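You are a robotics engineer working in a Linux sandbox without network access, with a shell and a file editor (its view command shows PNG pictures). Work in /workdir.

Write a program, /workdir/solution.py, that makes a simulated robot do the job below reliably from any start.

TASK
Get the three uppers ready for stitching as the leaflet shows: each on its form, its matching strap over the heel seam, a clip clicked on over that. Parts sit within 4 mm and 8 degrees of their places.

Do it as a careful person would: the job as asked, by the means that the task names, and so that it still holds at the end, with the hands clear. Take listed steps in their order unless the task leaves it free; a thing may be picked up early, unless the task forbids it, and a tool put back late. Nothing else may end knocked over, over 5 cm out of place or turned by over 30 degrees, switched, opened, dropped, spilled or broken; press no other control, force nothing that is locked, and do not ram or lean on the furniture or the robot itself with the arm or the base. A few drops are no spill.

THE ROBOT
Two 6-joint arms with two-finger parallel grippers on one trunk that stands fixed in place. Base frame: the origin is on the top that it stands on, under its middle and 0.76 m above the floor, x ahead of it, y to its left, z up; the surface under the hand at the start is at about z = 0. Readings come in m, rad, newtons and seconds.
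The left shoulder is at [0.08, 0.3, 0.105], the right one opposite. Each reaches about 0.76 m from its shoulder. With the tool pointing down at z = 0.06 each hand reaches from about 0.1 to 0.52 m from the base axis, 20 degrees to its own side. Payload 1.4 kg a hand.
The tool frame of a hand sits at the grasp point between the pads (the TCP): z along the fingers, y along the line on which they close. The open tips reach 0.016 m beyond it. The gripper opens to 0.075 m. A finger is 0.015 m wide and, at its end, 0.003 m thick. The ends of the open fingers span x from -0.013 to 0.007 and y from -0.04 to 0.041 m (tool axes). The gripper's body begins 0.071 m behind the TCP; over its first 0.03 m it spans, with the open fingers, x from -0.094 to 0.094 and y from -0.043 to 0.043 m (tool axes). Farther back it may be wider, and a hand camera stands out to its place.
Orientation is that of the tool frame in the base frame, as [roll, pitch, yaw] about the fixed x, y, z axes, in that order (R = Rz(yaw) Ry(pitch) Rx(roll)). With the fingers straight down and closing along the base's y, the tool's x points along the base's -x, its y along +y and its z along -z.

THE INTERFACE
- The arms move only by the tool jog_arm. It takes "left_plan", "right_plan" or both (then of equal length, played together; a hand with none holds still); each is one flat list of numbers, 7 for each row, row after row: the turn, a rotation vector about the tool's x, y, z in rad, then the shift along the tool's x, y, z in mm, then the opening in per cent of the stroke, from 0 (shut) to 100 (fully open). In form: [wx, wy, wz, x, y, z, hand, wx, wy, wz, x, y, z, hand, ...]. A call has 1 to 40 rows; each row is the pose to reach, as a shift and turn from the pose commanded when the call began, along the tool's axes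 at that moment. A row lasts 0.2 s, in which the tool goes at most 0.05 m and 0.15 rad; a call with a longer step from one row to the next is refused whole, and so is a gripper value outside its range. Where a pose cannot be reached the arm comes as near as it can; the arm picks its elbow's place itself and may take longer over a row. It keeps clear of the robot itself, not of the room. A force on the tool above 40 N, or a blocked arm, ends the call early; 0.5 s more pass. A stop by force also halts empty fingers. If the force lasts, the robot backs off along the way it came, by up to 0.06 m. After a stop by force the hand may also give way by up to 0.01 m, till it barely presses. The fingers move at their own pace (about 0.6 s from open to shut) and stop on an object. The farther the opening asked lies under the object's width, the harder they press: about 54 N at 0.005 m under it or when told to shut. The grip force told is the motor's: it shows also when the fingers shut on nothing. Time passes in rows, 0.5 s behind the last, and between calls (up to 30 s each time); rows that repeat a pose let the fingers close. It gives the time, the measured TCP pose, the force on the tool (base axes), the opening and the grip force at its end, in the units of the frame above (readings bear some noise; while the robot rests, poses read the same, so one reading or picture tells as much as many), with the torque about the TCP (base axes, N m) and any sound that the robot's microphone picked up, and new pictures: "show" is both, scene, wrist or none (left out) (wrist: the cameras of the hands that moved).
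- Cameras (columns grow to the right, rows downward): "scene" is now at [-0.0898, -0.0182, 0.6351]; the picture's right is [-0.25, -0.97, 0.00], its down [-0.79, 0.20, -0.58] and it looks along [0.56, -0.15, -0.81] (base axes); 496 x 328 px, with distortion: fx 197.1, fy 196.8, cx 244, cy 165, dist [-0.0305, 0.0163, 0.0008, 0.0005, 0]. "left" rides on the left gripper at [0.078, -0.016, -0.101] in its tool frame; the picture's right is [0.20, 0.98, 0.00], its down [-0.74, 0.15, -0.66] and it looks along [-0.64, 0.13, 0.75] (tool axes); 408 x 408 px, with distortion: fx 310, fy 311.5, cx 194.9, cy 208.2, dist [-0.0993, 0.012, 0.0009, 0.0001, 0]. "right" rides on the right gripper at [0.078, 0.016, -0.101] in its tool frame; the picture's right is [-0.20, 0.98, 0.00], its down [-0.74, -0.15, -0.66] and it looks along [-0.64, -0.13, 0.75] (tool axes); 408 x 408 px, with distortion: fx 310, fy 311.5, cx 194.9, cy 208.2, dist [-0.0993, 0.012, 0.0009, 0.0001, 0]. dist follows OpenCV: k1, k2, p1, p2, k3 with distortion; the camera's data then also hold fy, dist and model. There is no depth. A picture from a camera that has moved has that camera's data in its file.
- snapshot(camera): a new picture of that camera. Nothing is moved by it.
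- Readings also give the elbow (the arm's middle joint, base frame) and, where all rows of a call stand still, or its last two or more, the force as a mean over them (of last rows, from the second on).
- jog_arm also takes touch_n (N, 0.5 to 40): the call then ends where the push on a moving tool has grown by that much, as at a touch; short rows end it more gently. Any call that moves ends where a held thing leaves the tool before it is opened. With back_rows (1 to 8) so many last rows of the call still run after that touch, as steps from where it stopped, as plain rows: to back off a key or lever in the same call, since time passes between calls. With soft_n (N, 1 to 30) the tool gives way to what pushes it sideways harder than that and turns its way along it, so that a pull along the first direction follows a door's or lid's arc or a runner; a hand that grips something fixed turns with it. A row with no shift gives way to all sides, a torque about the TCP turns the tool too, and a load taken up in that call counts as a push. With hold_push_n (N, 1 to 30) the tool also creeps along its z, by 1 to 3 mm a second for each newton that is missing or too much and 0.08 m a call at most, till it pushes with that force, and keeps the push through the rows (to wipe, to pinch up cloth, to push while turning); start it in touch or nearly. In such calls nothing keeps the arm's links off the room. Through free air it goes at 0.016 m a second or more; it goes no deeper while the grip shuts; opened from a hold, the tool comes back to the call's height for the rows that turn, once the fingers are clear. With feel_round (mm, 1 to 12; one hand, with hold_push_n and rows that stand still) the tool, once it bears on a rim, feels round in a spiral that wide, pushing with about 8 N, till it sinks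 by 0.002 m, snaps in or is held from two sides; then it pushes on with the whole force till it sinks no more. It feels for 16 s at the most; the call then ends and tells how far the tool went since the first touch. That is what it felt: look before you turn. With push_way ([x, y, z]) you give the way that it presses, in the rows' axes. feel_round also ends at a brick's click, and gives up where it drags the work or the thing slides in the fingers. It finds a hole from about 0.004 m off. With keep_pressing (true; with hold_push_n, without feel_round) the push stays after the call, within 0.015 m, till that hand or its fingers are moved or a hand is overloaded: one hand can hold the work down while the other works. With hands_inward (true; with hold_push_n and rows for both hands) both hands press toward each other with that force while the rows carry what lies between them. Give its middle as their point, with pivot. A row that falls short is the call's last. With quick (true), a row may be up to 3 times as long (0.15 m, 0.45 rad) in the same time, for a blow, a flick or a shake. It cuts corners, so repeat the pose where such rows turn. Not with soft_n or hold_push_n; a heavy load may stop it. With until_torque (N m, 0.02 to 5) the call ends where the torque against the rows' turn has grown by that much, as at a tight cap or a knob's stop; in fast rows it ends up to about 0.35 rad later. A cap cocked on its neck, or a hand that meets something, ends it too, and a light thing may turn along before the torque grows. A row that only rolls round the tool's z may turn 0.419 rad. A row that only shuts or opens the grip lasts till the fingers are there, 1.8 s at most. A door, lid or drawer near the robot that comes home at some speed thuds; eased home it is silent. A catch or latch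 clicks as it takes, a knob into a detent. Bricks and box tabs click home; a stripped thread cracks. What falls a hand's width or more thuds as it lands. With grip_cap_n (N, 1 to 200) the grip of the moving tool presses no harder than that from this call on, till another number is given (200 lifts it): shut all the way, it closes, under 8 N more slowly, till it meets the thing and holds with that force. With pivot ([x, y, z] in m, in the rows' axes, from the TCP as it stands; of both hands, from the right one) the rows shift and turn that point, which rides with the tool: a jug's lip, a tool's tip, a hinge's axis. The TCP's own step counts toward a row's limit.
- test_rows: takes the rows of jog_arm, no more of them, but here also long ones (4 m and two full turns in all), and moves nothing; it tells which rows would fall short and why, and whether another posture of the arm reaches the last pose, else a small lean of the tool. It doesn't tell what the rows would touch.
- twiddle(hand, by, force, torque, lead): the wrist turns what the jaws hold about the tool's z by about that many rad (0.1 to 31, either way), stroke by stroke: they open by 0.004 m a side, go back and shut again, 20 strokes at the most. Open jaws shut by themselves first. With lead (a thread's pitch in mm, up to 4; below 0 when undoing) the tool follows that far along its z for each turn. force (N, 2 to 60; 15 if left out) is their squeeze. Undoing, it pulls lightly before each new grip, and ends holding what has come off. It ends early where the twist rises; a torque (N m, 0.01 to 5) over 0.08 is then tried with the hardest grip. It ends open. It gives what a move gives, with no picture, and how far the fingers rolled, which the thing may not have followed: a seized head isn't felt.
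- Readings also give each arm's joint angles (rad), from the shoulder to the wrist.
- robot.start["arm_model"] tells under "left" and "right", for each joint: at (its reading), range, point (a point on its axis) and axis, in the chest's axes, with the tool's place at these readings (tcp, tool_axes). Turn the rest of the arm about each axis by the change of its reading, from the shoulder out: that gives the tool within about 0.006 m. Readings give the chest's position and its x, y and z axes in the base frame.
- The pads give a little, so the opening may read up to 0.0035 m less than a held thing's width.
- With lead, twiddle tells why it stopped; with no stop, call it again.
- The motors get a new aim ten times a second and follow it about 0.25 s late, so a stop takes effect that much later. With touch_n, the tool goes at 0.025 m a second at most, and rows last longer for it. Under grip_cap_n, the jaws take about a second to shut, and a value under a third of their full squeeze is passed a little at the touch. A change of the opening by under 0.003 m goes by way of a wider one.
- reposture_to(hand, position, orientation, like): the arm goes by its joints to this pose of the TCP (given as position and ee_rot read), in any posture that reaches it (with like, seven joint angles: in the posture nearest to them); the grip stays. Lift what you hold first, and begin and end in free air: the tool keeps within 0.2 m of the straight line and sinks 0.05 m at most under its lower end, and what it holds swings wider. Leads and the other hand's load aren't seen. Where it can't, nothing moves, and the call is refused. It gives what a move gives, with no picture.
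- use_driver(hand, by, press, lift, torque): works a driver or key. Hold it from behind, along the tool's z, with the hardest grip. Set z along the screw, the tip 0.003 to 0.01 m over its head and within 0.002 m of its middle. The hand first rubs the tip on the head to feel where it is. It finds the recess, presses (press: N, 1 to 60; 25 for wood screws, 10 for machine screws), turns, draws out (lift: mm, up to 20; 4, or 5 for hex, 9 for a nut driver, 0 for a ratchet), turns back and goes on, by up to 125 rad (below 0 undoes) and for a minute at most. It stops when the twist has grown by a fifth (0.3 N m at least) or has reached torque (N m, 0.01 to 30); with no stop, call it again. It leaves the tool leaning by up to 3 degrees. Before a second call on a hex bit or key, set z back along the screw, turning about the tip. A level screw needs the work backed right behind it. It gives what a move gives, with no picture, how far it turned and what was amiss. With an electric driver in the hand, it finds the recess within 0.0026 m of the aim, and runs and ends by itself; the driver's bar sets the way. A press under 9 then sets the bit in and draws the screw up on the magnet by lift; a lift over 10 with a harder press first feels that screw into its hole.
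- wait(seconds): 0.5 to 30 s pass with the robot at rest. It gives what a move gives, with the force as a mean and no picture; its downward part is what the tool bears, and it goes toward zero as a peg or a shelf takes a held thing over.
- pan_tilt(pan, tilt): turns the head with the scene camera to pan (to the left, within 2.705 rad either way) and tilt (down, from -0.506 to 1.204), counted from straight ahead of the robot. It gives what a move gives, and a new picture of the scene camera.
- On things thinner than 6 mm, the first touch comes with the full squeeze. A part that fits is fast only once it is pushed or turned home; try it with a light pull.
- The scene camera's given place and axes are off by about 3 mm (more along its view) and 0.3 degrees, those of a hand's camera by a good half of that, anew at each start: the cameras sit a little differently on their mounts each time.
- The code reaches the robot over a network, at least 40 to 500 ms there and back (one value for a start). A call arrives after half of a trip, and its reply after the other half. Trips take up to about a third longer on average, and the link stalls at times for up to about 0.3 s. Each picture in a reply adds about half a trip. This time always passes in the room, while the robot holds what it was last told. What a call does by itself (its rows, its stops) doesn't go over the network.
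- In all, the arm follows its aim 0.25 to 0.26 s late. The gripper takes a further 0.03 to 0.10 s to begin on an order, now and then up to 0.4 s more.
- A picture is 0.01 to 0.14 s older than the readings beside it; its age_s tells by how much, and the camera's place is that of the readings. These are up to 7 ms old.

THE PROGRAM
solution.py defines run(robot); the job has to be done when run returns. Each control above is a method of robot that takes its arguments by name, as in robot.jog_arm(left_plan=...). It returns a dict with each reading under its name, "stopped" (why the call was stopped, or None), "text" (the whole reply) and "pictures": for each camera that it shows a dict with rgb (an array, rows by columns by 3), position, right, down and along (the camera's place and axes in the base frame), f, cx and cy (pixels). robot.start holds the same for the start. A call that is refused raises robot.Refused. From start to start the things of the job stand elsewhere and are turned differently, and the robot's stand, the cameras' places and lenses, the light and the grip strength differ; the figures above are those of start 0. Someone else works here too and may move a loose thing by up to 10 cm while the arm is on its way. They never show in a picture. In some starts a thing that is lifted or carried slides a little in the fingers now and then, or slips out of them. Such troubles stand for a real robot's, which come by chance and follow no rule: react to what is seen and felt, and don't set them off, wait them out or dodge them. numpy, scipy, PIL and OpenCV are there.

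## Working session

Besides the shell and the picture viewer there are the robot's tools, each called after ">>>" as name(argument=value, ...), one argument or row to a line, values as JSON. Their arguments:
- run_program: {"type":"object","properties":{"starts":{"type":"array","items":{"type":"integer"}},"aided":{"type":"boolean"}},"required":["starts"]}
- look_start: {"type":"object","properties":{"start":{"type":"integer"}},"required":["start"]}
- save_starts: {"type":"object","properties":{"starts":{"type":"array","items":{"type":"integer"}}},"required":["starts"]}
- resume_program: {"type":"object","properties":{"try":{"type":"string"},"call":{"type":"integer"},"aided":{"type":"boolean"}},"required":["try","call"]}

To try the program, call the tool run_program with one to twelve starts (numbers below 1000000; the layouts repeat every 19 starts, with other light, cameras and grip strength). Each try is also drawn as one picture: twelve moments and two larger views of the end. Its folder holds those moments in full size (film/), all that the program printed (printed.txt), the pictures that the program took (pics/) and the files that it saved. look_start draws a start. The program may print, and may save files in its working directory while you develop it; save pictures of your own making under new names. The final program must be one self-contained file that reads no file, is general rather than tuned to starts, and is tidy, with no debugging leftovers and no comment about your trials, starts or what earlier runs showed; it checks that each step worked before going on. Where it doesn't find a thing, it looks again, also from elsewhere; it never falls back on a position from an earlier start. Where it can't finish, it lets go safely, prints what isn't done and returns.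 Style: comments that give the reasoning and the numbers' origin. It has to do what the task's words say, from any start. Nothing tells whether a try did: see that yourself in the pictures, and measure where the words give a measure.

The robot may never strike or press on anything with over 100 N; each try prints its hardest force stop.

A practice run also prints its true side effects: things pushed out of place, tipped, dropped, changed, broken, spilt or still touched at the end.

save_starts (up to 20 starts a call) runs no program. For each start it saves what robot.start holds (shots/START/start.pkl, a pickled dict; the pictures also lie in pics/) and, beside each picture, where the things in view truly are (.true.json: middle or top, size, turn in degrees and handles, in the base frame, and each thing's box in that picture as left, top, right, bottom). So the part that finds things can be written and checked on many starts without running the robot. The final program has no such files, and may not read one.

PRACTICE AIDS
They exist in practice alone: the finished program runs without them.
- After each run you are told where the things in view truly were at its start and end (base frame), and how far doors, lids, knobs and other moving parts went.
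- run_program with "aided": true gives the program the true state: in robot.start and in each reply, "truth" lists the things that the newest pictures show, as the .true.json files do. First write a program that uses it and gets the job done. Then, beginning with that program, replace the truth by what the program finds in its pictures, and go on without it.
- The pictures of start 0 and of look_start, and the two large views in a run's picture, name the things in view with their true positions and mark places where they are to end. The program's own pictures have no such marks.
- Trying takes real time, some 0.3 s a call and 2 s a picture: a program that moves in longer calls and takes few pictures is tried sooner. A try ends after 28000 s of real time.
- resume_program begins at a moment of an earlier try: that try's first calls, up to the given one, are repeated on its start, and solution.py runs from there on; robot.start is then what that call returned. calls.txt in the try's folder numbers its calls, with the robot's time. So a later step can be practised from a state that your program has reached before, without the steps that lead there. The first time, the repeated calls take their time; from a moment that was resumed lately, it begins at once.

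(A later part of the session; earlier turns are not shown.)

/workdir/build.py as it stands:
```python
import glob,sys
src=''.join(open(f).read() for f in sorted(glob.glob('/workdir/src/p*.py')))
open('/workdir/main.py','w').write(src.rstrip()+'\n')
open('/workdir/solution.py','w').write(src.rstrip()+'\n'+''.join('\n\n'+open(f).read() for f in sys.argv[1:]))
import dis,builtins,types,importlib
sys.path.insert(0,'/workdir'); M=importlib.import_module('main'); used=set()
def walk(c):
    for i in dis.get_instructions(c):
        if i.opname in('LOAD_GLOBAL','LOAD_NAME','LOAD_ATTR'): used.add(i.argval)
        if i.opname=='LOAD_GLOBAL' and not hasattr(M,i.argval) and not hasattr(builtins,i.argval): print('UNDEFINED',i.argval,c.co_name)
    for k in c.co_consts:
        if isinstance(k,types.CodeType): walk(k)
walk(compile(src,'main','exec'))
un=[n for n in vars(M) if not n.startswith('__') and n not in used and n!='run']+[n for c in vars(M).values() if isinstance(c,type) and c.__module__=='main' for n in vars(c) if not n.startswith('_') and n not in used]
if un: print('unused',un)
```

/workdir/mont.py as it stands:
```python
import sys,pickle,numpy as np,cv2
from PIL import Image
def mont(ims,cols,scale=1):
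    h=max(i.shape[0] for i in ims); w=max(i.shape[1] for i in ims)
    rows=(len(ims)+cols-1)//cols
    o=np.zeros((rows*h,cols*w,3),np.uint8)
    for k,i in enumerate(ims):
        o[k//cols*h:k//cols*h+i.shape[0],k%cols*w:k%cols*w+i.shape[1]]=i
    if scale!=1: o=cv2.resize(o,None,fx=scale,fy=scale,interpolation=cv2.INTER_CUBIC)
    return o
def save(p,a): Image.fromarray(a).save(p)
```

>>> run_program(
  starts=[79,80,81,82,83,84,85,86,87,95],
)

```text
start 79: the program ran to its end; ended at 626 s after 411 calls; force stops 0; side effects: none; picture: runs/032_start79/film.png
truly, at the start (base frame, m): red moulded upper middle [0.319, -0.593, 0.027], turned -167.0 degrees; red folded strap middle [0.198, -0.572, 0.043], turned -93.0 degrees; black moulded upper middle [0.309, 0.016, 0.028], turned -93.0 degrees; black folded strap middle [0.202, -0.478, 0.043], turned -93.0 degrees; blue moulded upper middle [0.229, 0.157, 0.029], turned -96.0 degrees; blue folded strap middle [0.2, -0.525, 0.043], turned -93.0 degrees; binding clip middle [0.152, -0.476, 0.04], turned -93.0 degrees; binding clip middle [0.15, -0.523, 0.04], turned -93.0 degrees; binding clip middle [0.148, -0.57, 0.04], turned -93.0 degrees; leaflet middle [0.549, -0.221, 0.135], turned -92.0 degrees; white bow middle [0.4, 0.475, 0.005], turned -82.0 degrees; parts rest middle [0.25, 0.512, 0.008], turned -90.0 degrees; steel shank middle [0.19, 0.47, 0.017], turned -90.0 degrees; right insole middle [0.245, 0.55, 0.017], turned -90.0 degrees; strap holder middle [0.175, -0.524, 0.032], turned -93.0 degrees; right cup sole middle [0.25, 0.647, 0.007], turned -88.0 degrees
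truly, at the end (base frame, m): red moulded upper middle [0.291, -0.115, 0.039], turned -90.0 degrees; black moulded upper middle [0.293, -0.23, 0.04], turned -90.0 degrees; blue moulded upper middle [0.296, -0.344, 0.041], turned -90.0 degrees; binding clip middle [0.177, -0.116, 0.068], turned 89.0 degrees; binding clip middle [0.176, -0.23, 0.07], turned 89.0 degrees; binding clip middle [0.175, -0.344, 0.072], turned -91.0 degrees; forefoot cushion middle [0.263, 0.47, 0.017], turned -90.0 degrees; strap holder middle [0.174, -0.524, 0.032], turned -93.0 degrees; parts rest middle [0.25, 0.512, 0.008], turned -90.0 degrees; white bow middle [0.4, 0.475, 0.005], turned -82.0 degrees; leaflet middle [0.549, -0.221, 0.135], turned -92.0 degrees
All three uppers are ready for stitching.

start 80: the program ran to its end; ended at 629 s after 434 calls; force stops 0; side effects: none; picture: runs/032_start80/film.png
truly, at the start (base frame, m): red moulded upper middle [0.402, -0.553, 0.027], turned -159.0 degrees; red folded strap middle [0.213, -0.571, 0.043], turned -52.0 degrees; black moulded upper middle [0.339, 0.019, 0.028], turned -88.0 degrees; black folded strap middle [0.154, -0.498, 0.043], turned -52.0 degrees; blue moulded upper middle [0.308, 0.166, 0.029], turned -81.0 degrees; blue folded strap middle [0.183, -0.535, 0.043], turned -52.0 degrees; binding clip middle [0.115, -0.529, 0.04], turned -52.0 degrees; binding clip middle [0.144, -0.566, 0.04], turned -52.0 degrees; binding clip middle [0.173, -0.603, 0.04], turned -52.0 degrees; gel heel pad middle [0.375, 0.47, 0.018], turned -90.0 degrees; leaflet middle [0.604, -0.246, 0.135], turned -90.0 degrees; white bow middle [0.45, 0.475, 0.005], turned -82.0 degrees; parts rest middle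 [0.3, 0.512, 0.008], turned -90.0 degrees; strap holder middle [0.164, -0.55, 0.032], turned -52.0 degrees
truly, at the end (base frame, m): red moulded upper middle [0.341, -0.115, 0.039], turned -90.0 degrees; red folded strap middle [0.227, -0.116, 0.046], turned -91.0 degrees; black moulded upper middle [0.343, -0.229, 0.04], turned -90.0 degrees; black folded strap middle [0.225, -0.228, 0.047], turned -92.0 degrees; blue moulded upper middle [0.347, -0.344, 0.041], turned -90.0 degrees; blue folded strap middle [0.225, -0.341, 0.049], turned -91.0 degrees; binding clip middle [0.227, -0.115, 0.068], turned 89.0 degrees; binding clip middle [0.225, -0.229, 0.07], turned 89.0 degrees; binding clip middle [0.226, -0.344, 0.072], turned -91.0 degrees; parts rest middle [0.3, 0.512, 0.008], turned -90.0 degrees; gel heel pad middle [0.375, 0.47, 0.018], turned -90.0 degrees; strap holder middle [0.164, -0.55, 0.032], turned -52.0 degrees; white bow middle [0.45, 0.475, 0.005], turned -82.0 degrees
All three uppers are ready for stitching.

start 81: the program ran to its end; ended at 816 s after 324 calls; force stops 0; side effects: none; picture: runs/032_start81/film.png
truly, at the start (base frame, m): red moulded upper middle [0.403, -0.593, 0.027], turned -163.0 degrees; red folded strap middle [0.159, -0.568, 0.043], turned -118.0 degrees; black moulded upper middle [0.303, 0.012, 0.028], turned -91.0 degrees; black folded strap middle [0.202, -0.485, 0.043], turned -118.0 degrees; blue moulded upper middle [0.346, 0.17, 0.029], turned -77.0 degrees; blue folded strap middle [0.18, -0.527, 0.043], turned -118.0 degrees; binding clip middle [0.158, -0.462, 0.04], turned -118.0 degrees; binding clip middle [0.136, -0.504, 0.04], turned -118.0 degrees; binding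 clip middle [0.114, -0.545, 0.04], turned -118.0 degrees; gel heel pad middle [0.375, 0.47, 0.018], turned -90.0 degrees; leaflet middle [0.595, -0.201, 0.135], turned -89.0 degrees; forefoot cushion middle [0.313, 0.47, 0.017], turned -90.0 degrees; white bow middle [0.45, 0.475, 0.005], turned -82.0 degrees; parts rest middle [0.3, 0.512, 0.008], turned -90.0 degrees; strap holder middle [0.158, -0.515, 0.032], turned -118.0 degrees
truly, at the end (base frame, m): red moulded upper middle [0.342, -0.114, 0.039], turned -90.0 degrees; red folded strap middle [0.227, -0.223, 0.047], turned -103.0 degrees; black moulded upper middle [0.343, -0.23, 0.04], turned -90.0 degrees; black folded strap middle [0.202, -0.485, 0.043], turned -118.0 degrees; blue moulded upper middle [0.348, -0.345, 0.041], turned -90.0 degrees; blue folded strap middle [0.18, -0.527, 0.043], turned -118.0 degrees; binding clip middle [0.114, -0.545, 0.04], turned -118.0 degrees; forefoot cushion middle [0.313, 0.47, 0.017], turned -90.0 degrees; steel shank middle [0.24, 0.47, 0.017], turned -90.0 degrees; gel heel pad middle [0.375, 0.47, 0.018], turned -90.0 degrees; parts rest middle [0.3, 0.512, 0.008], turned -90.0 degrees; right insole middle [0.295, 0.55, 0.017], turned -90.0 degrees; strap holder middle [0.158, -0.515, 0.032], turned -118.0 degrees; white bow middle [0.45, 0.475, 0.005], turned -82.0 degrees; right cup sole middle [0.3, 0.647, 0.007], turned -88.0 degrees; low heel middle [0.458, 0.647, 0.007], turned -86.0 degrees
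Trouble: the black upper has left the fingers.
Trouble: the black upper has moved.
Trouble: the red strap has left the fingers.
Trouble: the red strap is not where it was.
Trouble: the red strap is not where it was.
Trouble: the red strap is not where it was.
Trouble: the red strap is not where it was.
Trouble: the red strap is not where it was.
Trouble: the red strap is not where it was.
Trouble: the red strap is not where it was.
Trouble: the red strap is not where it was.
Trouble: the red strap is not where it was.
Trouble: the red strap is not where it was.
Not done: the red strap over its seam; the black strap over its seam; the blue strap over its seam; a clip on the red upper; a clip on the black upper; a clip on the blue upper; the last look at all three.

start 82: the program ran to its end; ended at 735 s after 467 calls; force stops 0; side effects: none; picture: runs/032_start82/film.png
truly, at the start (base frame, m): red moulded upper middle [0.477, -0.633, 0.027], turned -174.0 degrees; red folded strap middle [0.309, -0.676, 0.043], turned -82.0 degrees; black moulded upper middle [0.349, -0.042, 0.028], turned -90.0 degrees; black folded strap middle [0.295, -0.583, 0.043], turned -82.0 degrees; blue moulded upper middle [0.223, 0.15, 0.029], turned -129.0 degrees; blue folded strap middle [0.302, -0.629, 0.043], turned -82.0 degrees; binding clip middle [0.246, -0.59, 0.04], turned -82.0 degrees; binding clip middle [0.253, -0.636, 0.04], turned -82.0 degrees; binding clip middle [0.259, -0.683, 0.04], turned -82.0 degrees; gel heel pad middle [0.375, 0.42, 0.018], turned -90.0 degrees; white bow middle [0.45, 0.425, 0.005], turned -82.0 degrees; forefoot cushion middle [0.313, 0.42, 0.017], turned -90.0 degrees; leaflet middle [0.606, -0.266, 0.135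], turned -90.0 degrees; parts rest middle [0.3, 0.462, 0.008], turned -90.0 degrees; right insole middle [0.295, 0.5, 0.017], turned -90.0 degrees; strap holder middle [0.277, -0.633, 0.032], turned -82.0 degrees
truly, at the end (base frame, m): red moulded upper middle [0.342, -0.166, 0.039], turned -90.0 degrees; black moulded upper middle [0.345, -0.28, 0.04], turned -90.0 degrees; blue moulded upper middle [0.348, -0.395, 0.041], turned -90.0 degrees; binding clip middle [0.227, -0.166, 0.068], turned 91.0 degrees; binding clip middle [0.227, -0.28, 0.07], turned -92.0 degrees; binding clip middle [0.227, -0.394, 0.072], turned -93.0 degrees; forefoot cushion middle [0.313, 0.42, 0.017], turned -90.0 degrees; parts rest middle [0.3, 0.462, 0.008], turned -90.0 degrees; steel shank middle [0.24, 0.42, 0.017], turned -90.0 degrees; gel heel pad middle [0.375, 0.42, 0.018], turned -90.0 degrees; strap holder middle [0.277, -0.633, 0.032], turned -82.0 degrees; white bow middle [0.45, 0.425, 0.005], turned -82.0 degrees; leaflet middle [0.606, -0.266, 0.135], turned -90.0 degrees
All three uppers are ready for stitching.

start 83: the program ran to its end; ended at 610 s after 410 calls; force stops 0; side effects: none; picture: runs/032_start83/film.png
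truly, at the start (base frame, m): red moulded upper middle [0.406, -0.543, 0.027], turned -180.0 degrees; red folded strap middle [0.202, -0.599, 0.043], turned -87.0 degrees; black moulded upper middle [0.197, -0.019, 0.028], turned 88.0 degrees; black folded strap middle [0.196, -0.506, 0.043], turned -87.0 degrees; blue moulded upper middle [0.201, 0.194, 0.029], turned 1.0 degrees; blue folded strap middle [0.199, -0.552, 0.043], turned -87.0 degrees; binding clip middle [0.147, -0.509, 0.04], turned -87.0 degrees; binding clip middle [0.149, -0.555, 0.04], turned -87.0 degrees; binding clip middle [0.152, -0.602, 0.04], turned -87.0 degrees; leaflet middle [0.598, -0.267, 0.135], turned -87.0 degrees; gel heel pad middle [0.375, 0.47, 0.018], turned -90.0 degrees; white bow middle [0.45, 0.475, 0.005], turned -82.0 degrees; parts rest middle [0.3, 0.512, 0.008], turned -90.0 degrees; right insole middle [0.295, 0.55, 0.017], turned -90.0 degrees; strap holder middle [0.174, -0.554, 0.032], turned -87.0 degrees; right cup sole middle [0.3, 0.647, 0.007], turned -88.0 degrees
truly, at the end (base frame, m): red moulded upper middle [0.341, -0.115, 0.039], turned -89.0 degrees; black moulded upper middle [0.344, -0.23, 0.04], turned -90.0 degrees; blue moulded upper middle [0.347, -0.344, 0.041], turned -90.0 degrees; binding clip middle [0.226, -0.116, 0.068], turned 90.0 degrees; binding clip middle [0.226, -0.23, 0.07], turned 91.0 degrees; binding clip middle [0.226, -0.344, 0.072], turned -92.0 degrees; parts rest middle [0.3, 0.512, 0.008], turned -90.0 degrees; strap holder middle [0.174, -0.554, 0.032], turned -86.0 degrees; white bow middle [0.45, 0.475, 0.005], turned -82.0 degrees; leaflet middle [0.598, -0.267, 0.135], turned -87.0 degrees
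All three uppers are ready for stitching.

start 84: the program ran to its end; ended at 672 s after 486 calls; force stops 0; side effects: none; picture: runs/032_start84/film.png
truly, at the start (base frame, m): red moulded upper middle [0.422, -0.599, 0.027], turned 172.0 degrees; black moulded upper middle [0.297, -0.03, 0.028], turned -87.0 degrees; blue moulded upper middle [0.269, 0.156, 0.029], turned -44.0 degrees; binding clip middle [0.17, -0.568, 0.04], turned -58.0 degrees; binding clip middle [0.195, -0.608, 0.04], turned -58.0 degrees; binding clip middle [0.219, -0.648, 0.04], turned -58.0 degrees; gel heel pad middle [0.375, 0.42, 0.018], turned -90.0 degrees; white bow middle [0.45, 0.425, 0.005], turned -82.0 degrees; forefoot cushion middle [0.313, 0.42, 0.017], turned -90.0 degrees; leaflet middle [0.598, -0.236, 0.135], turned -91.0 degrees; parts rest middle [0.3, 0.462, 0.008], turned -90.0 degrees; right insole middle [0.295, 0.5, 0.017], turned -90.0 degrees; right cup sole middle [0.3, 0.597, 0.007], turned -88.0 degrees; strap holder middle [0.216, -0.595, 0.032], turned -58.0 degrees
truly, at the end (base frame, m): red moulded upper middle [0.341, -0.165, 0.039], turned -90.0 degrees; black moulded upper middle [0.344, -0.279, 0.04], turned -90.0 degrees; blue moulded upper middle [0.347, -0.394, 0.041], turned -90.0 degrees; binding clip middle [0.227, -0.166, 0.068], turned 89.0 degrees; binding clip middle [0.226, -0.279, 0.07], turned -92.0 degrees; binding clip middle [0.226, -0.395, 0.072], turned -92.0 degrees; forefoot cushion middle [0.313, 0.42, 0.017], turned -90.0 degrees; parts rest middle [0.3, 0.462, 0.008], turned -90.0 degrees; steel shank middle [0.24, 0.42, 0.017], turned -90.0 degrees; gel heel pad middle [0.375,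 0.42, 0.018], turned -90.0 degrees; strap holder middle [0.216, -0.595, 0.032], turned -58.0 degrees; white bow middle [0.45, 0.425, 0.005], turned -82.0 degrees
Trouble: the clip did not go home.
All three uppers are ready for stitching.

start 85: the program ran to its end; ended at 610 s after 418 calls; force stops 0; side effects: none; picture: runs/032_start85/film.png
truly, at the start (base frame, m): red moulded upper middle [0.484, -0.551, 0.027], turned -179.0 degrees; red folded strap middle [0.271, -0.555, 0.043], turned -68.0 degrees; black moulded upper middle [0.336, 0.01, 0.028], turned -86.0 degrees; black folded strap middle [0.236, -0.468, 0.043], turned -68.0 degrees; blue moulded upper middle [0.288, 0.151, 0.029], turned -101.0 degrees; blue folded strap middle [0.254, -0.512, 0.043], turned -68.0 degrees; binding clip middle [0.19, -0.487, 0.04], turned -68.0 degrees; binding clip middle [0.207, -0.53, 0.04], turned -68.0 degrees; binding clip middle [0.225, -0.574, 0.04], turned -68.0 degrees; gel heel pad middle [0.375, 0.47, 0.018], turned -90.0 degrees; forefoot cushion middle [0.313, 0.47, 0.017], turned -90.0 degrees; white bow middle [0.45, 0.475, 0.005], turned -82.0 degrees; leaflet middle [0.598, -0.194, 0.135], turned -88.0 degrees; parts rest middle [0.3, 0.512, 0.008], turned -90.0 degrees; strap holder middle [0.23, -0.521, 0.032], turned -68.0 degrees
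truly, at the end (base frame, m): red moulded upper middle [0.342, -0.115, 0.039], turned -90.0 degrees; red folded strap middle [0.227, -0.117, 0.046], turned -89.0 degrees; black moulded upper middle [0.344, -0.23, 0.04], turned -91.0 degrees; black folded strap middle [0.226, -0.227, 0.047], turned -92.0 degrees; blue moulded upper middle [0.348, -0.344, 0.041], turned -90.0 degrees; blue folded strap middle [0.227, -0.342, 0.049], turned -92.0 degrees; binding clip middle [0.228, -0.116, 0.068], turned 90.0 degrees; binding clip middle [0.227, -0.229, 0.07], turned -92.0 degrees; binding clip middle [0.227, -0.344, 0.072], turned -92.0 degrees; strap holder middle [0.23, -0.521, 0.032], turned -68.0 degrees; parts rest middle [0.3, 0.512, 0.008], turned -90.0 degrees; white bow middle [0.45, 0.475, 0.005], turned -82.0 degrees
All three uppers are ready for stitching.

start 86: the program ran to its end; ended at 606 s after 441 calls; force stops 0; side effects: none; picture: runs/032_start86/film.png
truly, at the start (base frame, m): red moulded upper middle [0.337, -0.593, 0.027], turned 159.0 degrees; red folded strap middle [0.164, -0.556, 0.043], turned -111.0 degrees; black moulded upper middle [0.348, 0.025, 0.028], turned -90.0 degrees; black folded strap middle [0.198, -0.468, 0.043], turned -111.0 degrees; blue moulded upper middle [0.329, 0.214, 0.029], turned -62.0 degrees; blue folded strap middle [0.181, -0.512, 0.043], turned -111.0 degrees; binding clip middle [0.152, -0.45, 0.04], turned -111.0 degrees; binding clip middle [0.135, -0.494, 0.04], turned -111.0 degrees; binding clip middle [0.117, -0.538, 0.04], turned -111.0 degrees; leaflet middle [0.592, -0.256, 0.135], turned -89.0 degrees; gel heel pad middle [0.375, 0.47, 0.018], turned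 -90.0 degrees; forefoot cushion middle [0.313, 0.47, 0.017], turned -90.0 degrees; white bow middle [0.45, 0.475, 0.005], turned -82.0 degrees; parts rest middle [0.3, 0.512, 0.008], turned -90.0 degrees; right insole middle [0.295, 0.55, 0.017], turned -90.0 degrees; strap holder middle [0.158, -0.503, 0.032], turned -111.0 degrees
truly, at the end (base frame, m): red moulded upper middle [0.342, -0.115, 0.039], turned -90.0 degrees; red folded strap middle [0.227, -0.116, 0.046], turned -89.0 degrees; black moulded upper middle [0.344, -0.23, 0.04], turned -90.0 degrees; blue moulded upper middle [0.347, -0.344, 0.041], turned -90.0 degrees; binding clip middle [0.227, -0.116, 0.068], turned 90.0 degrees; binding clip middle [0.227, -0.229, 0.07], turned 90.0 degrees; binding clip middle [0.226, -0.344, 0.072], turned -92.0 degrees; parts rest middle [0.3, 0.512, 0.008], turned -90.0 degrees; strap holder middle [0.157, -0.503, 0.032], turned -111.0 degrees; white bow middle [0.45, 0.475, 0.005], turned -82.0 degrees; leaflet middle [0.592, -0.256, 0.135], turned -89.0 degrees
Trouble: the fingers met something 41 mm before the blue upper.
Trouble: the fingers met something 39 mm before the blue upper.
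All three uppers are ready for stitching.

start 87: the program ran to its end; ended at 712 s after 418 calls; force stops 0; side effects: none; picture: runs/032_start87/film.png
truly, at the start (base frame, m): red moulded upper middle [0.248, -0.675, 0.027], turned -154.0 degrees; red folded strap middle [0.056, -0.664, 0.043], turned -122.0 degrees; black moulded upper middle [0.302, -0.064, 0.028], turned -86.0 degrees; black folded strap middle [0.105, -0.584, 0.043], turned -122.0 degrees; blue moulded upper middle [0.287, 0.077, 0.029], turned 105.0 degrees; blue folded strap middle [0.08, -0.624, 0.043], turned -122.0 degrees; binding clip middle [0.062, -0.558, 0.04], turned -122.0 degrees; binding clip middle [0.038, -0.598, 0.04], turned -122.0 degrees; binding clip middle [0.013, -0.638, 0.04], turned -122.0 degrees; white bow middle [0.4, 0.375, 0.005], turned -82.0 degrees; gel heel pad middle [0.325, 0.37, 0.018], turned -90.0 degrees; leaflet middle [0.546, -0.319, 0.135], turned -93.0 degrees; forefoot cushion middle [0.263, 0.37, 0.017], turned -90.0 degrees; parts rest middle [0.25, 0.412, 0.008], turned -90.0 degrees; right insole middle [0.245, 0.45, 0.017], turned -90.0 degrees; steel shank middle [0.19, 0.37, 0.017], turned -90.0 degrees
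truly, at the end (base frame, m): red moulded upper middle [0.29, -0.215, 0.039], turned -90.0 degrees; black moulded upper middle [0.293, -0.329, 0.04], turned -90.0 degrees; black folded strap middle [0.176, -0.327, 0.047], turned -92.0 degrees; blue moulded upper middle [0.296, -0.444, 0.041], turned -90.0 degrees; binding clip middle [0.175, -0.216, 0.068], turned 89.0 degrees; binding clip middle [0.176, -0.329, 0.07], turned -92.0 degrees; gel heel pad middle [0.325, 0.37, 0.018], turned -90.0 degrees; parts rest middle [0.25, 0.412, 0.008], turned -90.0 degrees; forefoot cushion middle [0.263, 0.37, 0.017], turned -90.0 degrees; low heel middle [0.408, 0.547, 0.007], turned -86.0 degrees; white bow middle [0.4, 0.375, 0.005], turned -82.0 degrees; strap holder middle [0.059, -0.611, 0.032], turned -122.0 degrees; leaflet middle [0.546, -0.319, 0.135], turned -93.0 degrees; leaflet middle [0.544, 0.8, 0.133], turned -90.0 degrees
All three uppers are ready for stitching.

start 95: the program ran to its end; ended at 587 s after 407 calls; force stops 0; side effects: none; picture: runs/032_start95/film.png
truly, at the start (base frame, m): red moulded upper middle [0.389, -0.581, 0.027], turned -158.0 degrees; red folded strap middle [0.25, -0.627, 0.043], turned -94.0 degrees; black moulded upper middle [0.319, 0.006, 0.028], turned -88.0 degrees; black folded strap middle [0.257, -0.534, 0.043], turned -94.0 degrees; blue moulded upper middle [0.364, 0.168, 0.029], turned -85.0 degrees; blue folded strap middle [0.253, -0.581, 0.043], turned -94.0 degrees; binding clip middle [0.207, -0.53, 0.04], turned -94.0 degrees; binding clip middle [0.204, -0.577, 0.04], turned -94.0 degrees; binding clip middle [0.2, -0.624, 0.04], turned -94.0 degrees; gel heel pad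 middle [0.375, 0.47, 0.018], turned -90.0 degrees; leaflet middle [0.598, -0.216, 0.135], turned -88.0 degrees; white bow middle [0.45, 0.475, 0.005], turned -82.0 degrees; parts rest middle [0.3, 0.512, 0.008], turned -90.0 degrees; right insole middle [0.295, 0.55, 0.017], turned -90.0 degrees; strap holder middle [0.228, -0.579, 0.032], turned -94.0 degrees
truly, at the end (base frame, m): red moulded upper middle [0.341, -0.114, 0.039], turned -90.0 degrees; red folded strap middle [0.226, -0.117, 0.046], turned -89.0 degrees; black moulded upper middle [0.343, -0.23, 0.04], turned -90.0 degrees; black folded strap middle [0.226, -0.229, 0.047], turned -90.0 degrees; blue moulded upper middle [0.348, -0.344, 0.041], turned -90.0 degrees; blue folded strap middle [0.226, -0.344, 0.049], turned -92.0 degrees; binding clip middle [0.227, -0.115, 0.068], turned 91.0 degrees; binding clip middle [0.226, -0.23, 0.07], turned 90.0 degrees; binding clip middle [0.227, -0.344, 0.072], turned -92.0 degrees; strap holder middle [0.228, -0.579, 0.032], turned -94.0 degrees; parts rest middle [0.3, 0.512, 0.008], turned -90.0 degrees; gel heel pad middle [0.375, 0.47, 0.018], turned -90.0 degrees; white bow middle [0.45, 0.475, 0.005], turned -82.0 degrees
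All three uppers are ready for stitching.
```

View /workdir/runs/032_start81/film.png

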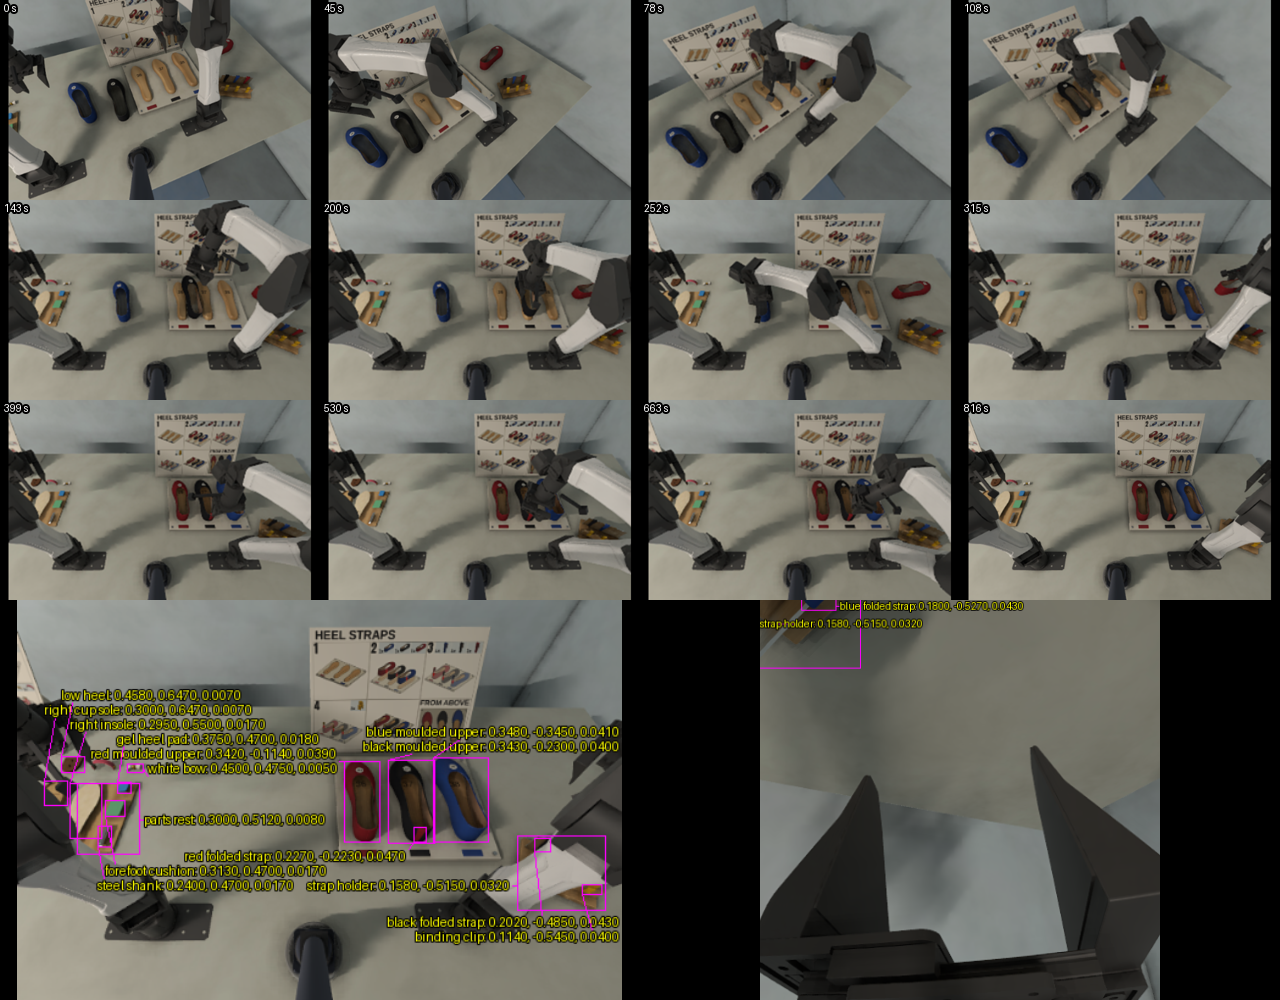

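```bash
cd /workdir; ls runs/032_start81; ls runs/032_start81/pics | grep png | tr '\n' ' '; cut -c1-110 runs/032_start81/calls.txt | sed -n 130,260p; cat dbg.py; cat ev2.sh; cat replay.py; sed -n 50,80p off.py
```

```text
calls.txt
film
film.png
pics
printed.txt
solution.py
000_left.png 000_right.png 000_scene.png 004_scene.png 007_scene.png 010_right.png 012_right.png 015_right.png 018_right.png 020_right.png 023_right.png 026_right.png 028_right.png 034_right.png 043_right.png 049_scene.png 052_right.png 055_right.png 058_right.png 061_right.png 064_right.png 070_right.png 075_right.png 078_right.png 084_right.png 101_right.png 103_right.png 108_right.png 114_right.png 119_right.png 121_right.png 127_right.png 140_right.png 142_right.png 145_right.png 151_right.png 160_right.png 162_right.png 166_right.png 176_right.png 178_right.png 181_right.png 184_right.png 191_right.png 194_right.png 197_right.png 201_right.png 220_right.png 222_right.png 227_right.png 234_right.png 236_right.png 238_right.png 247_right.png 249_right.png 251_right.png 269_right.png 272_right.png 275_right.png 277_right.png 279_right.png 281_right.png 284_right.png 286_right.png 288_right.png 290_right.png 293_right.png 295_right.png 297_right.png 299_right.png 302_right.png 304_right.png 306_right.png 308_right.png 310_right.png 313_right.png 315_right.png 317_right.png 319_right.png 321_right.png 324_right.png 326_right.png 328_right.png 330_right.png 332_right.png 335_right.png 337_right.png 339_right.png 341_right.png 343_right.png 346_right.png 348_right.png 350_right.png 352_right.png 354_right.png 356_right.png 359_right.png 361_right.png 363_right.png 365_right.png 130 310.5 s jog_arm
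131 311.5 s jog_arm
132 313.1 s jog_arm
133 315.2 s jog_arm
134 315.4 s snapshot
135 322.1 s jog_arm
136 322.4 s snapshot
137 325.1 s jog_arm
138 326.1 s jog_arm
139 327.2 s jog_arm
140 327.5 s snapshot
141 330.0 s jog_arm
142 331.0 s jog_arm
143 332.1 s jog_arm
144 333.1 s jog_arm
145 334.1 s jog_arm
146 335.8 s jog_arm
147 338.2 s jog_arm
148 343.2 s jog_arm
149 343.5 s snapshot
150 349.3 s jog_arm
151 349.6 s snapshot
152 358.1 s jog_arm
153 358.4 s snapshot
154 361.0 s jog_arm
155 362.1 s jog_arm
156 362.4 s snapshot
157 364.7 s jog_arm
158 365.7 s jog_arm
159 366.7 s jog_arm
160 367.8 s jog_arm
161 369.5 s jog_arm
162 372.1 s jog_arm
163 372.4 s snapshot
164 378.2 s jog_arm
165 378.6 s snapshot
166 380.9 s jog_arm
167 381.9 s jog_arm
168 382.2 s snapshot
169 384.0 s jog_arm
170 385.1 s jog_arm
171 386.2 s jog_arm
172 386.6 s snapshot
173 388.4 s jog_arm
174 389.4 s jog_arm
175 390.4 s jog_arm
176 391.5 s jog_arm
177 392.5 s jog_arm
178 393.5 s jog_arm
179 394.6 s jog_arm
180 395.6 s jog_arm
181 396.8 s jog_arm
182 397.8 s jog_arm
183 398.8 s jog_arm
184 399.9 s jog_arm
185 400.9 s jog_arm
186 402.0 s jog_arm
187 403.6 s jog_arm
188 405.4 s jog_arm
189 410.5 s jog_arm
190 410.9 s snapshot
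191 413.4 s jog_arm
192 413.7 s snapshot
193 415.8 s jog_arm
194 416.9 s jog_arm
195 417.9 s jog_arm
196 419.0 s jog_arm
197 419.3 s snapshot
198 422.0 s jog_arm
199 423.0 s jog_arm
200 424.1 s jog_arm
201 425.7 s jog_arm
202 427.7 s jog_arm
203 428.0 s snapshot
204 431.4 s jog_arm
205 431.7 s snapshot
206 434.9 s jog_arm
207 435.2 s snapshot
208 438.1 s jog_arm
209 439.1 s jog_arm
210 440.1 s jog_arm
211 441.2 s jog_arm
212 442.8 s jog_arm
213 445.2 s jog_arm
214 449.5 s jog_arm
215 449.8 s snapshot
216 458.3 s jog_arm
217 458.6 s snapshot
218 461.6 s jog_arm
219 461.9 s snapshot
220 463.8 s jog_arm
221 464.9 s jog_arm
222 465.9 s jog_arm
223 466.9 s jog_arm
224 468.0 s jog_arm
225 469.0 s jog_arm
226 470.6 s jog_arm
227 471.6 s jog_arm
228 472.6 s jog_arm
229 473.7 s jog_arm
230 474.7 s jog_arm
231 475.7 s jog_arm
232 476.8 s jog_arm
233 477.9 s jog_arm
234 479.0 s jog_arm
235 480.0 s jog_arm
236 480.3 s snapshot
237 482.6 s jog_arm
238 490.1 s jog_arm
239 490.4 s snapshot
240 498.8 s jog_arm
241 499.1 s snapshot
242 505.0 s jog_arm
243 505.3 s snapshot
244 512.1 s jog_arm
245 512.4 s snapshot
246 521.1 s jog_arm
247 521.4 s snapshot
248 529.9 s jog_arm
249 530.2 s snapshot
250 535.8 s jog_arm
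251 536.1 s snapshot
252 542.6 s jog_arm
253 542.9 s snapshot
254 551.5 s jog_arm
255 551.8 s snapshot
256 560.3 s jog_arm
257 560.6 s snapshot
258 566.6 s jog_arm
259 566.9 s snapshot
260 573.6 s jog_arm
# ---- development only
import pickle as _pk, time as _tm, traceback as _tb
np.set_printoptions(precision=1, suppress=True, linewidth=200)
_LOG, _N, _U = [], [0], np.array([1e3, 1e3, 1e3, 57.3, 57.3, 57.3])
_F = open('trace.txt', 'w')
def _t(*a): print(*a, file=_F, flush=True)
_PARTS, _STATES = [], {}
def gname(part, g):
    z, x, y = g.hold[:3, 2], g.hold[:3, 0], g.hold[:3, 1]
    if part.kind is UPPER_KIND:
        z, x = g.pose[:3, 2], g.pose[:3, 0]
        return ("P" if g.span<.01 else "H" if g.pose[1,3]<-.05 else "")+f'{"h" if x[1]<0 else "t"}{np.arcsin(-np.sign(x[1])*z[1])/DEG:.0f}'+(f's{np.arcsin(z[0])/DEG:.0f}' if abs(z[0])>.01 else '')
    if abs(y[2]) > .9: return f'E{np.arctan2(-z[0], z[1])/DEG:.0f}' + (f'r{gap(g.hold, g.pose)[5]/DEG:.0f}' if apart(g.hold, g.pose)[1] > .1 else '')
    yaw = np.arctan2(-y[0], y[1]); z = turn(Z, -yaw)[:3, :3] @ z; d = gap(g.hold, g.pose)[3:]/DEG
    return f'{"AWBV"[round(yaw/DEG/90)%4]}{np.arctan2(z[0], -z[2])/DEG:.0f}' + (f'r{d[2]:.0f}s{d[0]:.0f}' if g.opening-g.span < .01399 or abs(d).max() > 1 else '') + ('low' if moved(g.hold, [1.4*MM, 0, .011])[2] < (-.01 if part.kind is STRAP_KIND else 0) else '')
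def _wrap(cls, name):
    def deco(f):
        old = getattr(cls, name); setattr(cls, name, lambda self, *a, **k: f(old, self, *a, **k))
    return deco
@_wrap(Part, '__init__')
def _(old, self, *a, **k): old(self, *a, **k); _PARTS.append(self)
def _ix(p): return None if p is None else _PARTS.index(p)
def _state(self, camera, subjects):
    _N[0] += 1
    _STATES[_N[0]] = dict(x=self.belief.x.copy(), P=self.belief.P.astype(np.float32), parts=[(_ix(p.parent), p.anchor, p.sigma) for p in _PARTS], call=len(_LOG),
        arms={s: (a.tool.joints, a.width, _ix(a.held)) for s, a in self.arms.items()}, camera=_ix(camera), subjects=[_ix(p) for p in subjects])
_IN = [None]
@_wrap(Cell, 'fit')
def _(old, self, view, camera, subjects, start=None):
    f = old(self, view, camera, subjects, start)
    if _IN[0] is not None: _IN[0].append(f'{f.matched[subjects[0]]}/{f.shown[subjects[0]]}'); return f
    _state(self, camera, subjects)
    _t(f'  fit{_N[0]} c{len(_LOG)}', ' '.join(f'{p.name}:{f.matched[p]}/{f.shown[p]}' for p in subjects), 'cam', gap(camera.pose(), camera.pose(f.x))*_U)
    return f
@_wrap(Cell, 'search')
def _(old, self, view, camera, part, guesses):
    _state(self, camera, [part]); _IN[0] = []; t = _tm.process_time()
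    try: ok = old(self, view, camera, part, guesses)
    finally: fits, _IN[0] = _IN[0], None
    _t(f'  search{_N[0]} c{len(_LOG)} {part.name} {ok} {_tm.process_time()-t:.0f}s', *fits, *([part.parent and part.parent.name, gap(np.eye(4), part.pose())*_U, 'sig', part.sigma[2]*1e3] if ok else []))
    return ok
def _pack(r):
    r = dict(r)
    if r.get('pictures'): r['pictures'] = {n: dict(p, rgb=cv2.imencode('.png', p['rgb'])[1]) for n, p in r['pictures'].items()}
    return r
@_wrap(Cell, 'call')
def _(old, self, control, **k):
    r = old(self, control, **k); _LOG.append((control, k, _pack(r)))
    odd = [l for l in r['text'].split('\n') if not l.startswith(('left_', 'right_', 'chest', 'head', 'time', 'right joints', 'left joints'))]
    if control == 'jog_arm':
        s = 'right' if 'right_plan' in k else 'left'; a = self.arms[s]
        _t(f'c{len(_LOG)} t{r["time"]:.0f} {s[0]} n{len(k[s+"_plan"])//7}', a.tool.pose()[:3, 3]*1e3, 'F', a.force, f'w{a.width*1e3:.1f}', *odd)
    elif odd and control != 'snapshot': _t(control, *odd)
    return r
@_wrap(Cell, '__init__')
def _(old, self, robot): old(self, robot); globals()['_CELL'] = self
@_wrap(Job, 'take')
def _(old, self, arm, part, g):
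    print('take', part.name, arm.side, gname(part, g), 'from', part.parent and part.parent.name, gap(np.eye(4), part.pose())*_U)
    old(self, arm, part, g)
@_wrap(Job, 'put')
def _(old, self, arm, place):
    print('put', arm.held.name, 'on', place.base and place.base.name, gap(np.eye(4), place.pose())*_U, 'tilt', round(np.arcsin(place.release[0, 2])/DEG)); old(self, arm, place)
@_wrap(Job, 'let_go')
def _(old, self, arm, place):
    print('let go', arm.held.name, 'off', gap(place.pose() @ place.release, arm.held.pose())*_U); old(self, arm, place)
@_wrap(Watch, 'check_hold')
def _(old, self, arm, base=None):
    old(self, arm, base); print('hold', arm.held.name, gap(inverse(arm.grasp.hold), arm.held.local())*_U)
@_wrap(Watch, 'inspect')
def _(old, self, upper):
    old(self, upper)
    print('inspect', upper.name, gap(SEAT[upper.paint], upper.local())*_U if upper.parent else 'astray', *[x for r in self.cell.riders(upper) for x in (r.name, gap(HOOK[upper.paint], r.local())*_U)])
_print0 = print
def print(*a, **k):
    if 'file' in k: _print0(*a, **k)
    else: _print0('##', *a, file=_F, flush=True)
_run0 = run
def run(robot):
    t = _tm.process_time()
    try: _run0(robot)
    except Exception: _print0(_tb.format_exc().strip().split('\n')[-1]); print('\n'.join(l for l in _tb.format_exc().split('\n') if '^^' not in l and '~~' not in l)[-900:])
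    _print0(*[l.strip()[3:].replace('Trouble: the ', '')[:70] for l in open('trace.txt') if l.startswith(('## Trouble', '## Not', '## All'))][-6:], sep=' | ')
    for p in _CELL.things:
        if p.known(): _t('END', p.name, p.pose()[:3, 3]*1e3, round(heading(p.pose())/DEG, 1), p.parent and p.parent.name)
    _t('arm', _CELL.belief.x[_CELL.arms['right'].tool.slots][12:]/DEG)
    print('calls', len(_LOG), 'cpu', round(_tm.process_time()-t), 'time', _CELL.reply['time'])
    _pk.dump((_pack(robot.start), _LOG), open('log.pkl', 'wb')); _pk.dump(_STATES, open('states.pkl', 'wb'))
#!/bin/bash
# recovery story of a run
awk '/FORCED|left the fingers|Trouble/{on=1} on' runs/$1/trace.txt | grep "^## \(take\|put\|Trouble\|FORCED\|Not\)\|search.*upper" | grep -v "left the fingers" | python3 -c "
import sys,re
for l in sys.stdin:
    l=re.sub(r'-?\d+\.\d*',lambda m:str(round(float(m[0]))),l); l=re.sub(r'( \d+/\d+){3,}',' ..',l); print(l.replace(' right','').replace(' tilt 0','').replace('None','-').strip())" | sed 's/  */ /g; s/## //; s/Trouble: the/!/; s/from where it is to its place//; s/\[ /[/; s/ \]/]/' | uniq -c | sed 's/^ *1 //' | cut -c1-${2:-170}
"""Replay a run's log offline through the current code (stops when the log ends)."""
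import sys,pickle,os,importlib,numpy as np
class End(Exception): pass
class Fake:
    class Refused(Exception): pass
    def __init__(s,run,upto=None):
        s.start,s.log=pickle.load(open(f'/workdir/runs/{run}/log.pkl','rb')); s.k=0; s.upto=upto or len(s.log)
    def __getattr__(s,name):
        def f(**k):
            if s.k>=s.upto: raise End()
            c,kw,r=s.log[s.k]
            if c!=name: raise End(f'mismatch at {s.k}: {c} vs {name}')
            s.k+=1; return r
        return f
    import sys
    ims=[]
    for n in sys.argv[2:]:
        cell,view,cam,subs=restore(sys.argv[1],int(n))
        im=draw(cell.fit(view,cam,subs),r=11) if all(s.known() for s in subs) else render(cell,view,cam)
        im=cv2.resize(im,None,fx=.75,fy=.75,interpolation=cv2.INTER_AREA); cv2.putText(im,n,(5,20),0,.6,(255,255,0),2); ims.append(cv2.copyMakeBorder(im,0,612-im.shape[0],0,max(612-im.shape[1],0),0)[:,:612])
    c=min(3,len(ims)); ims+=[ims[0]*0]*(-len(ims)%c)
    Image.fromarray(np.vstack([np.hstack(ims[i:i+c]) for i in range(0,len(ims),c)])).save('/workdir/v/a.png')
```

```bash
cd /workdir; python3 - <<'E'
import cv2,numpy as np
ims=[]
for n in [222,227,234,236,238,247,249,251,269,272,275,277,279,281,284,286]:
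    im=cv2.imread(f'runs/032_start81/pics/{n:03d}_right.png')[::-1,::-1]
    im=(255*(im/255)**0.7).astype(np.uint8).copy(); cv2.putText(im,str(n),(5,20),0,.6,(0,255,255),2); ims.append(im)
cv2.imwrite('v/a.png',np.vstack([np.hstack(ims[i:i+4]) for i in range(0,16,4)]))
E
```

```text
(no output)
```

View /workdir/v/a.png

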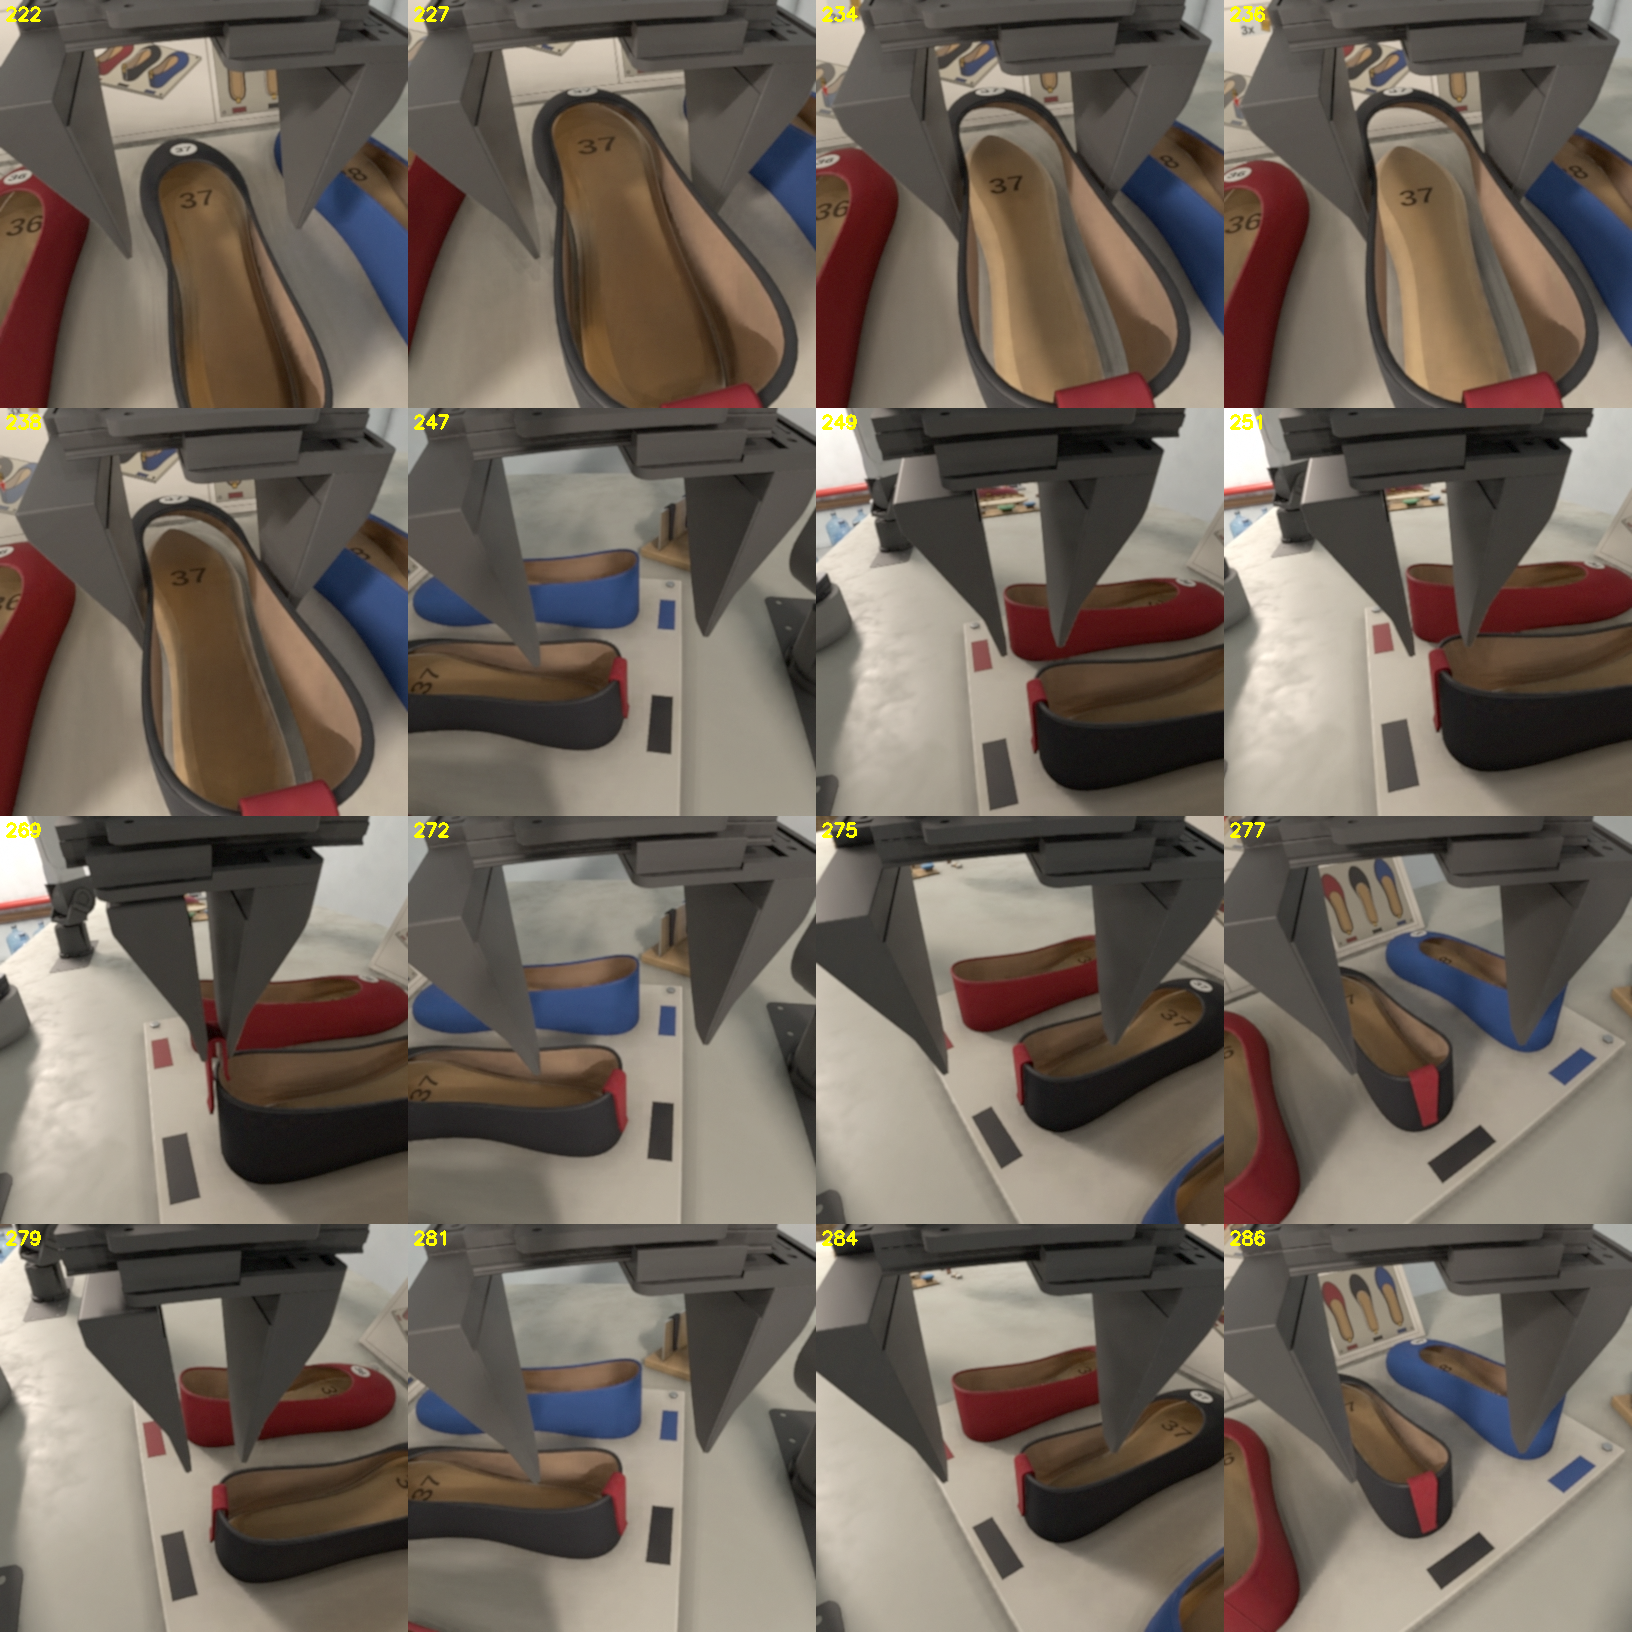

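```bash
cd /workdir; mkdir -p bak/src032; cp src/* bak/src032/ 2>/dev/null; cp solution.py bak/solution032.py; python3 build.py dbg.py
```

```text
unused ['poses', 'shifts']
```

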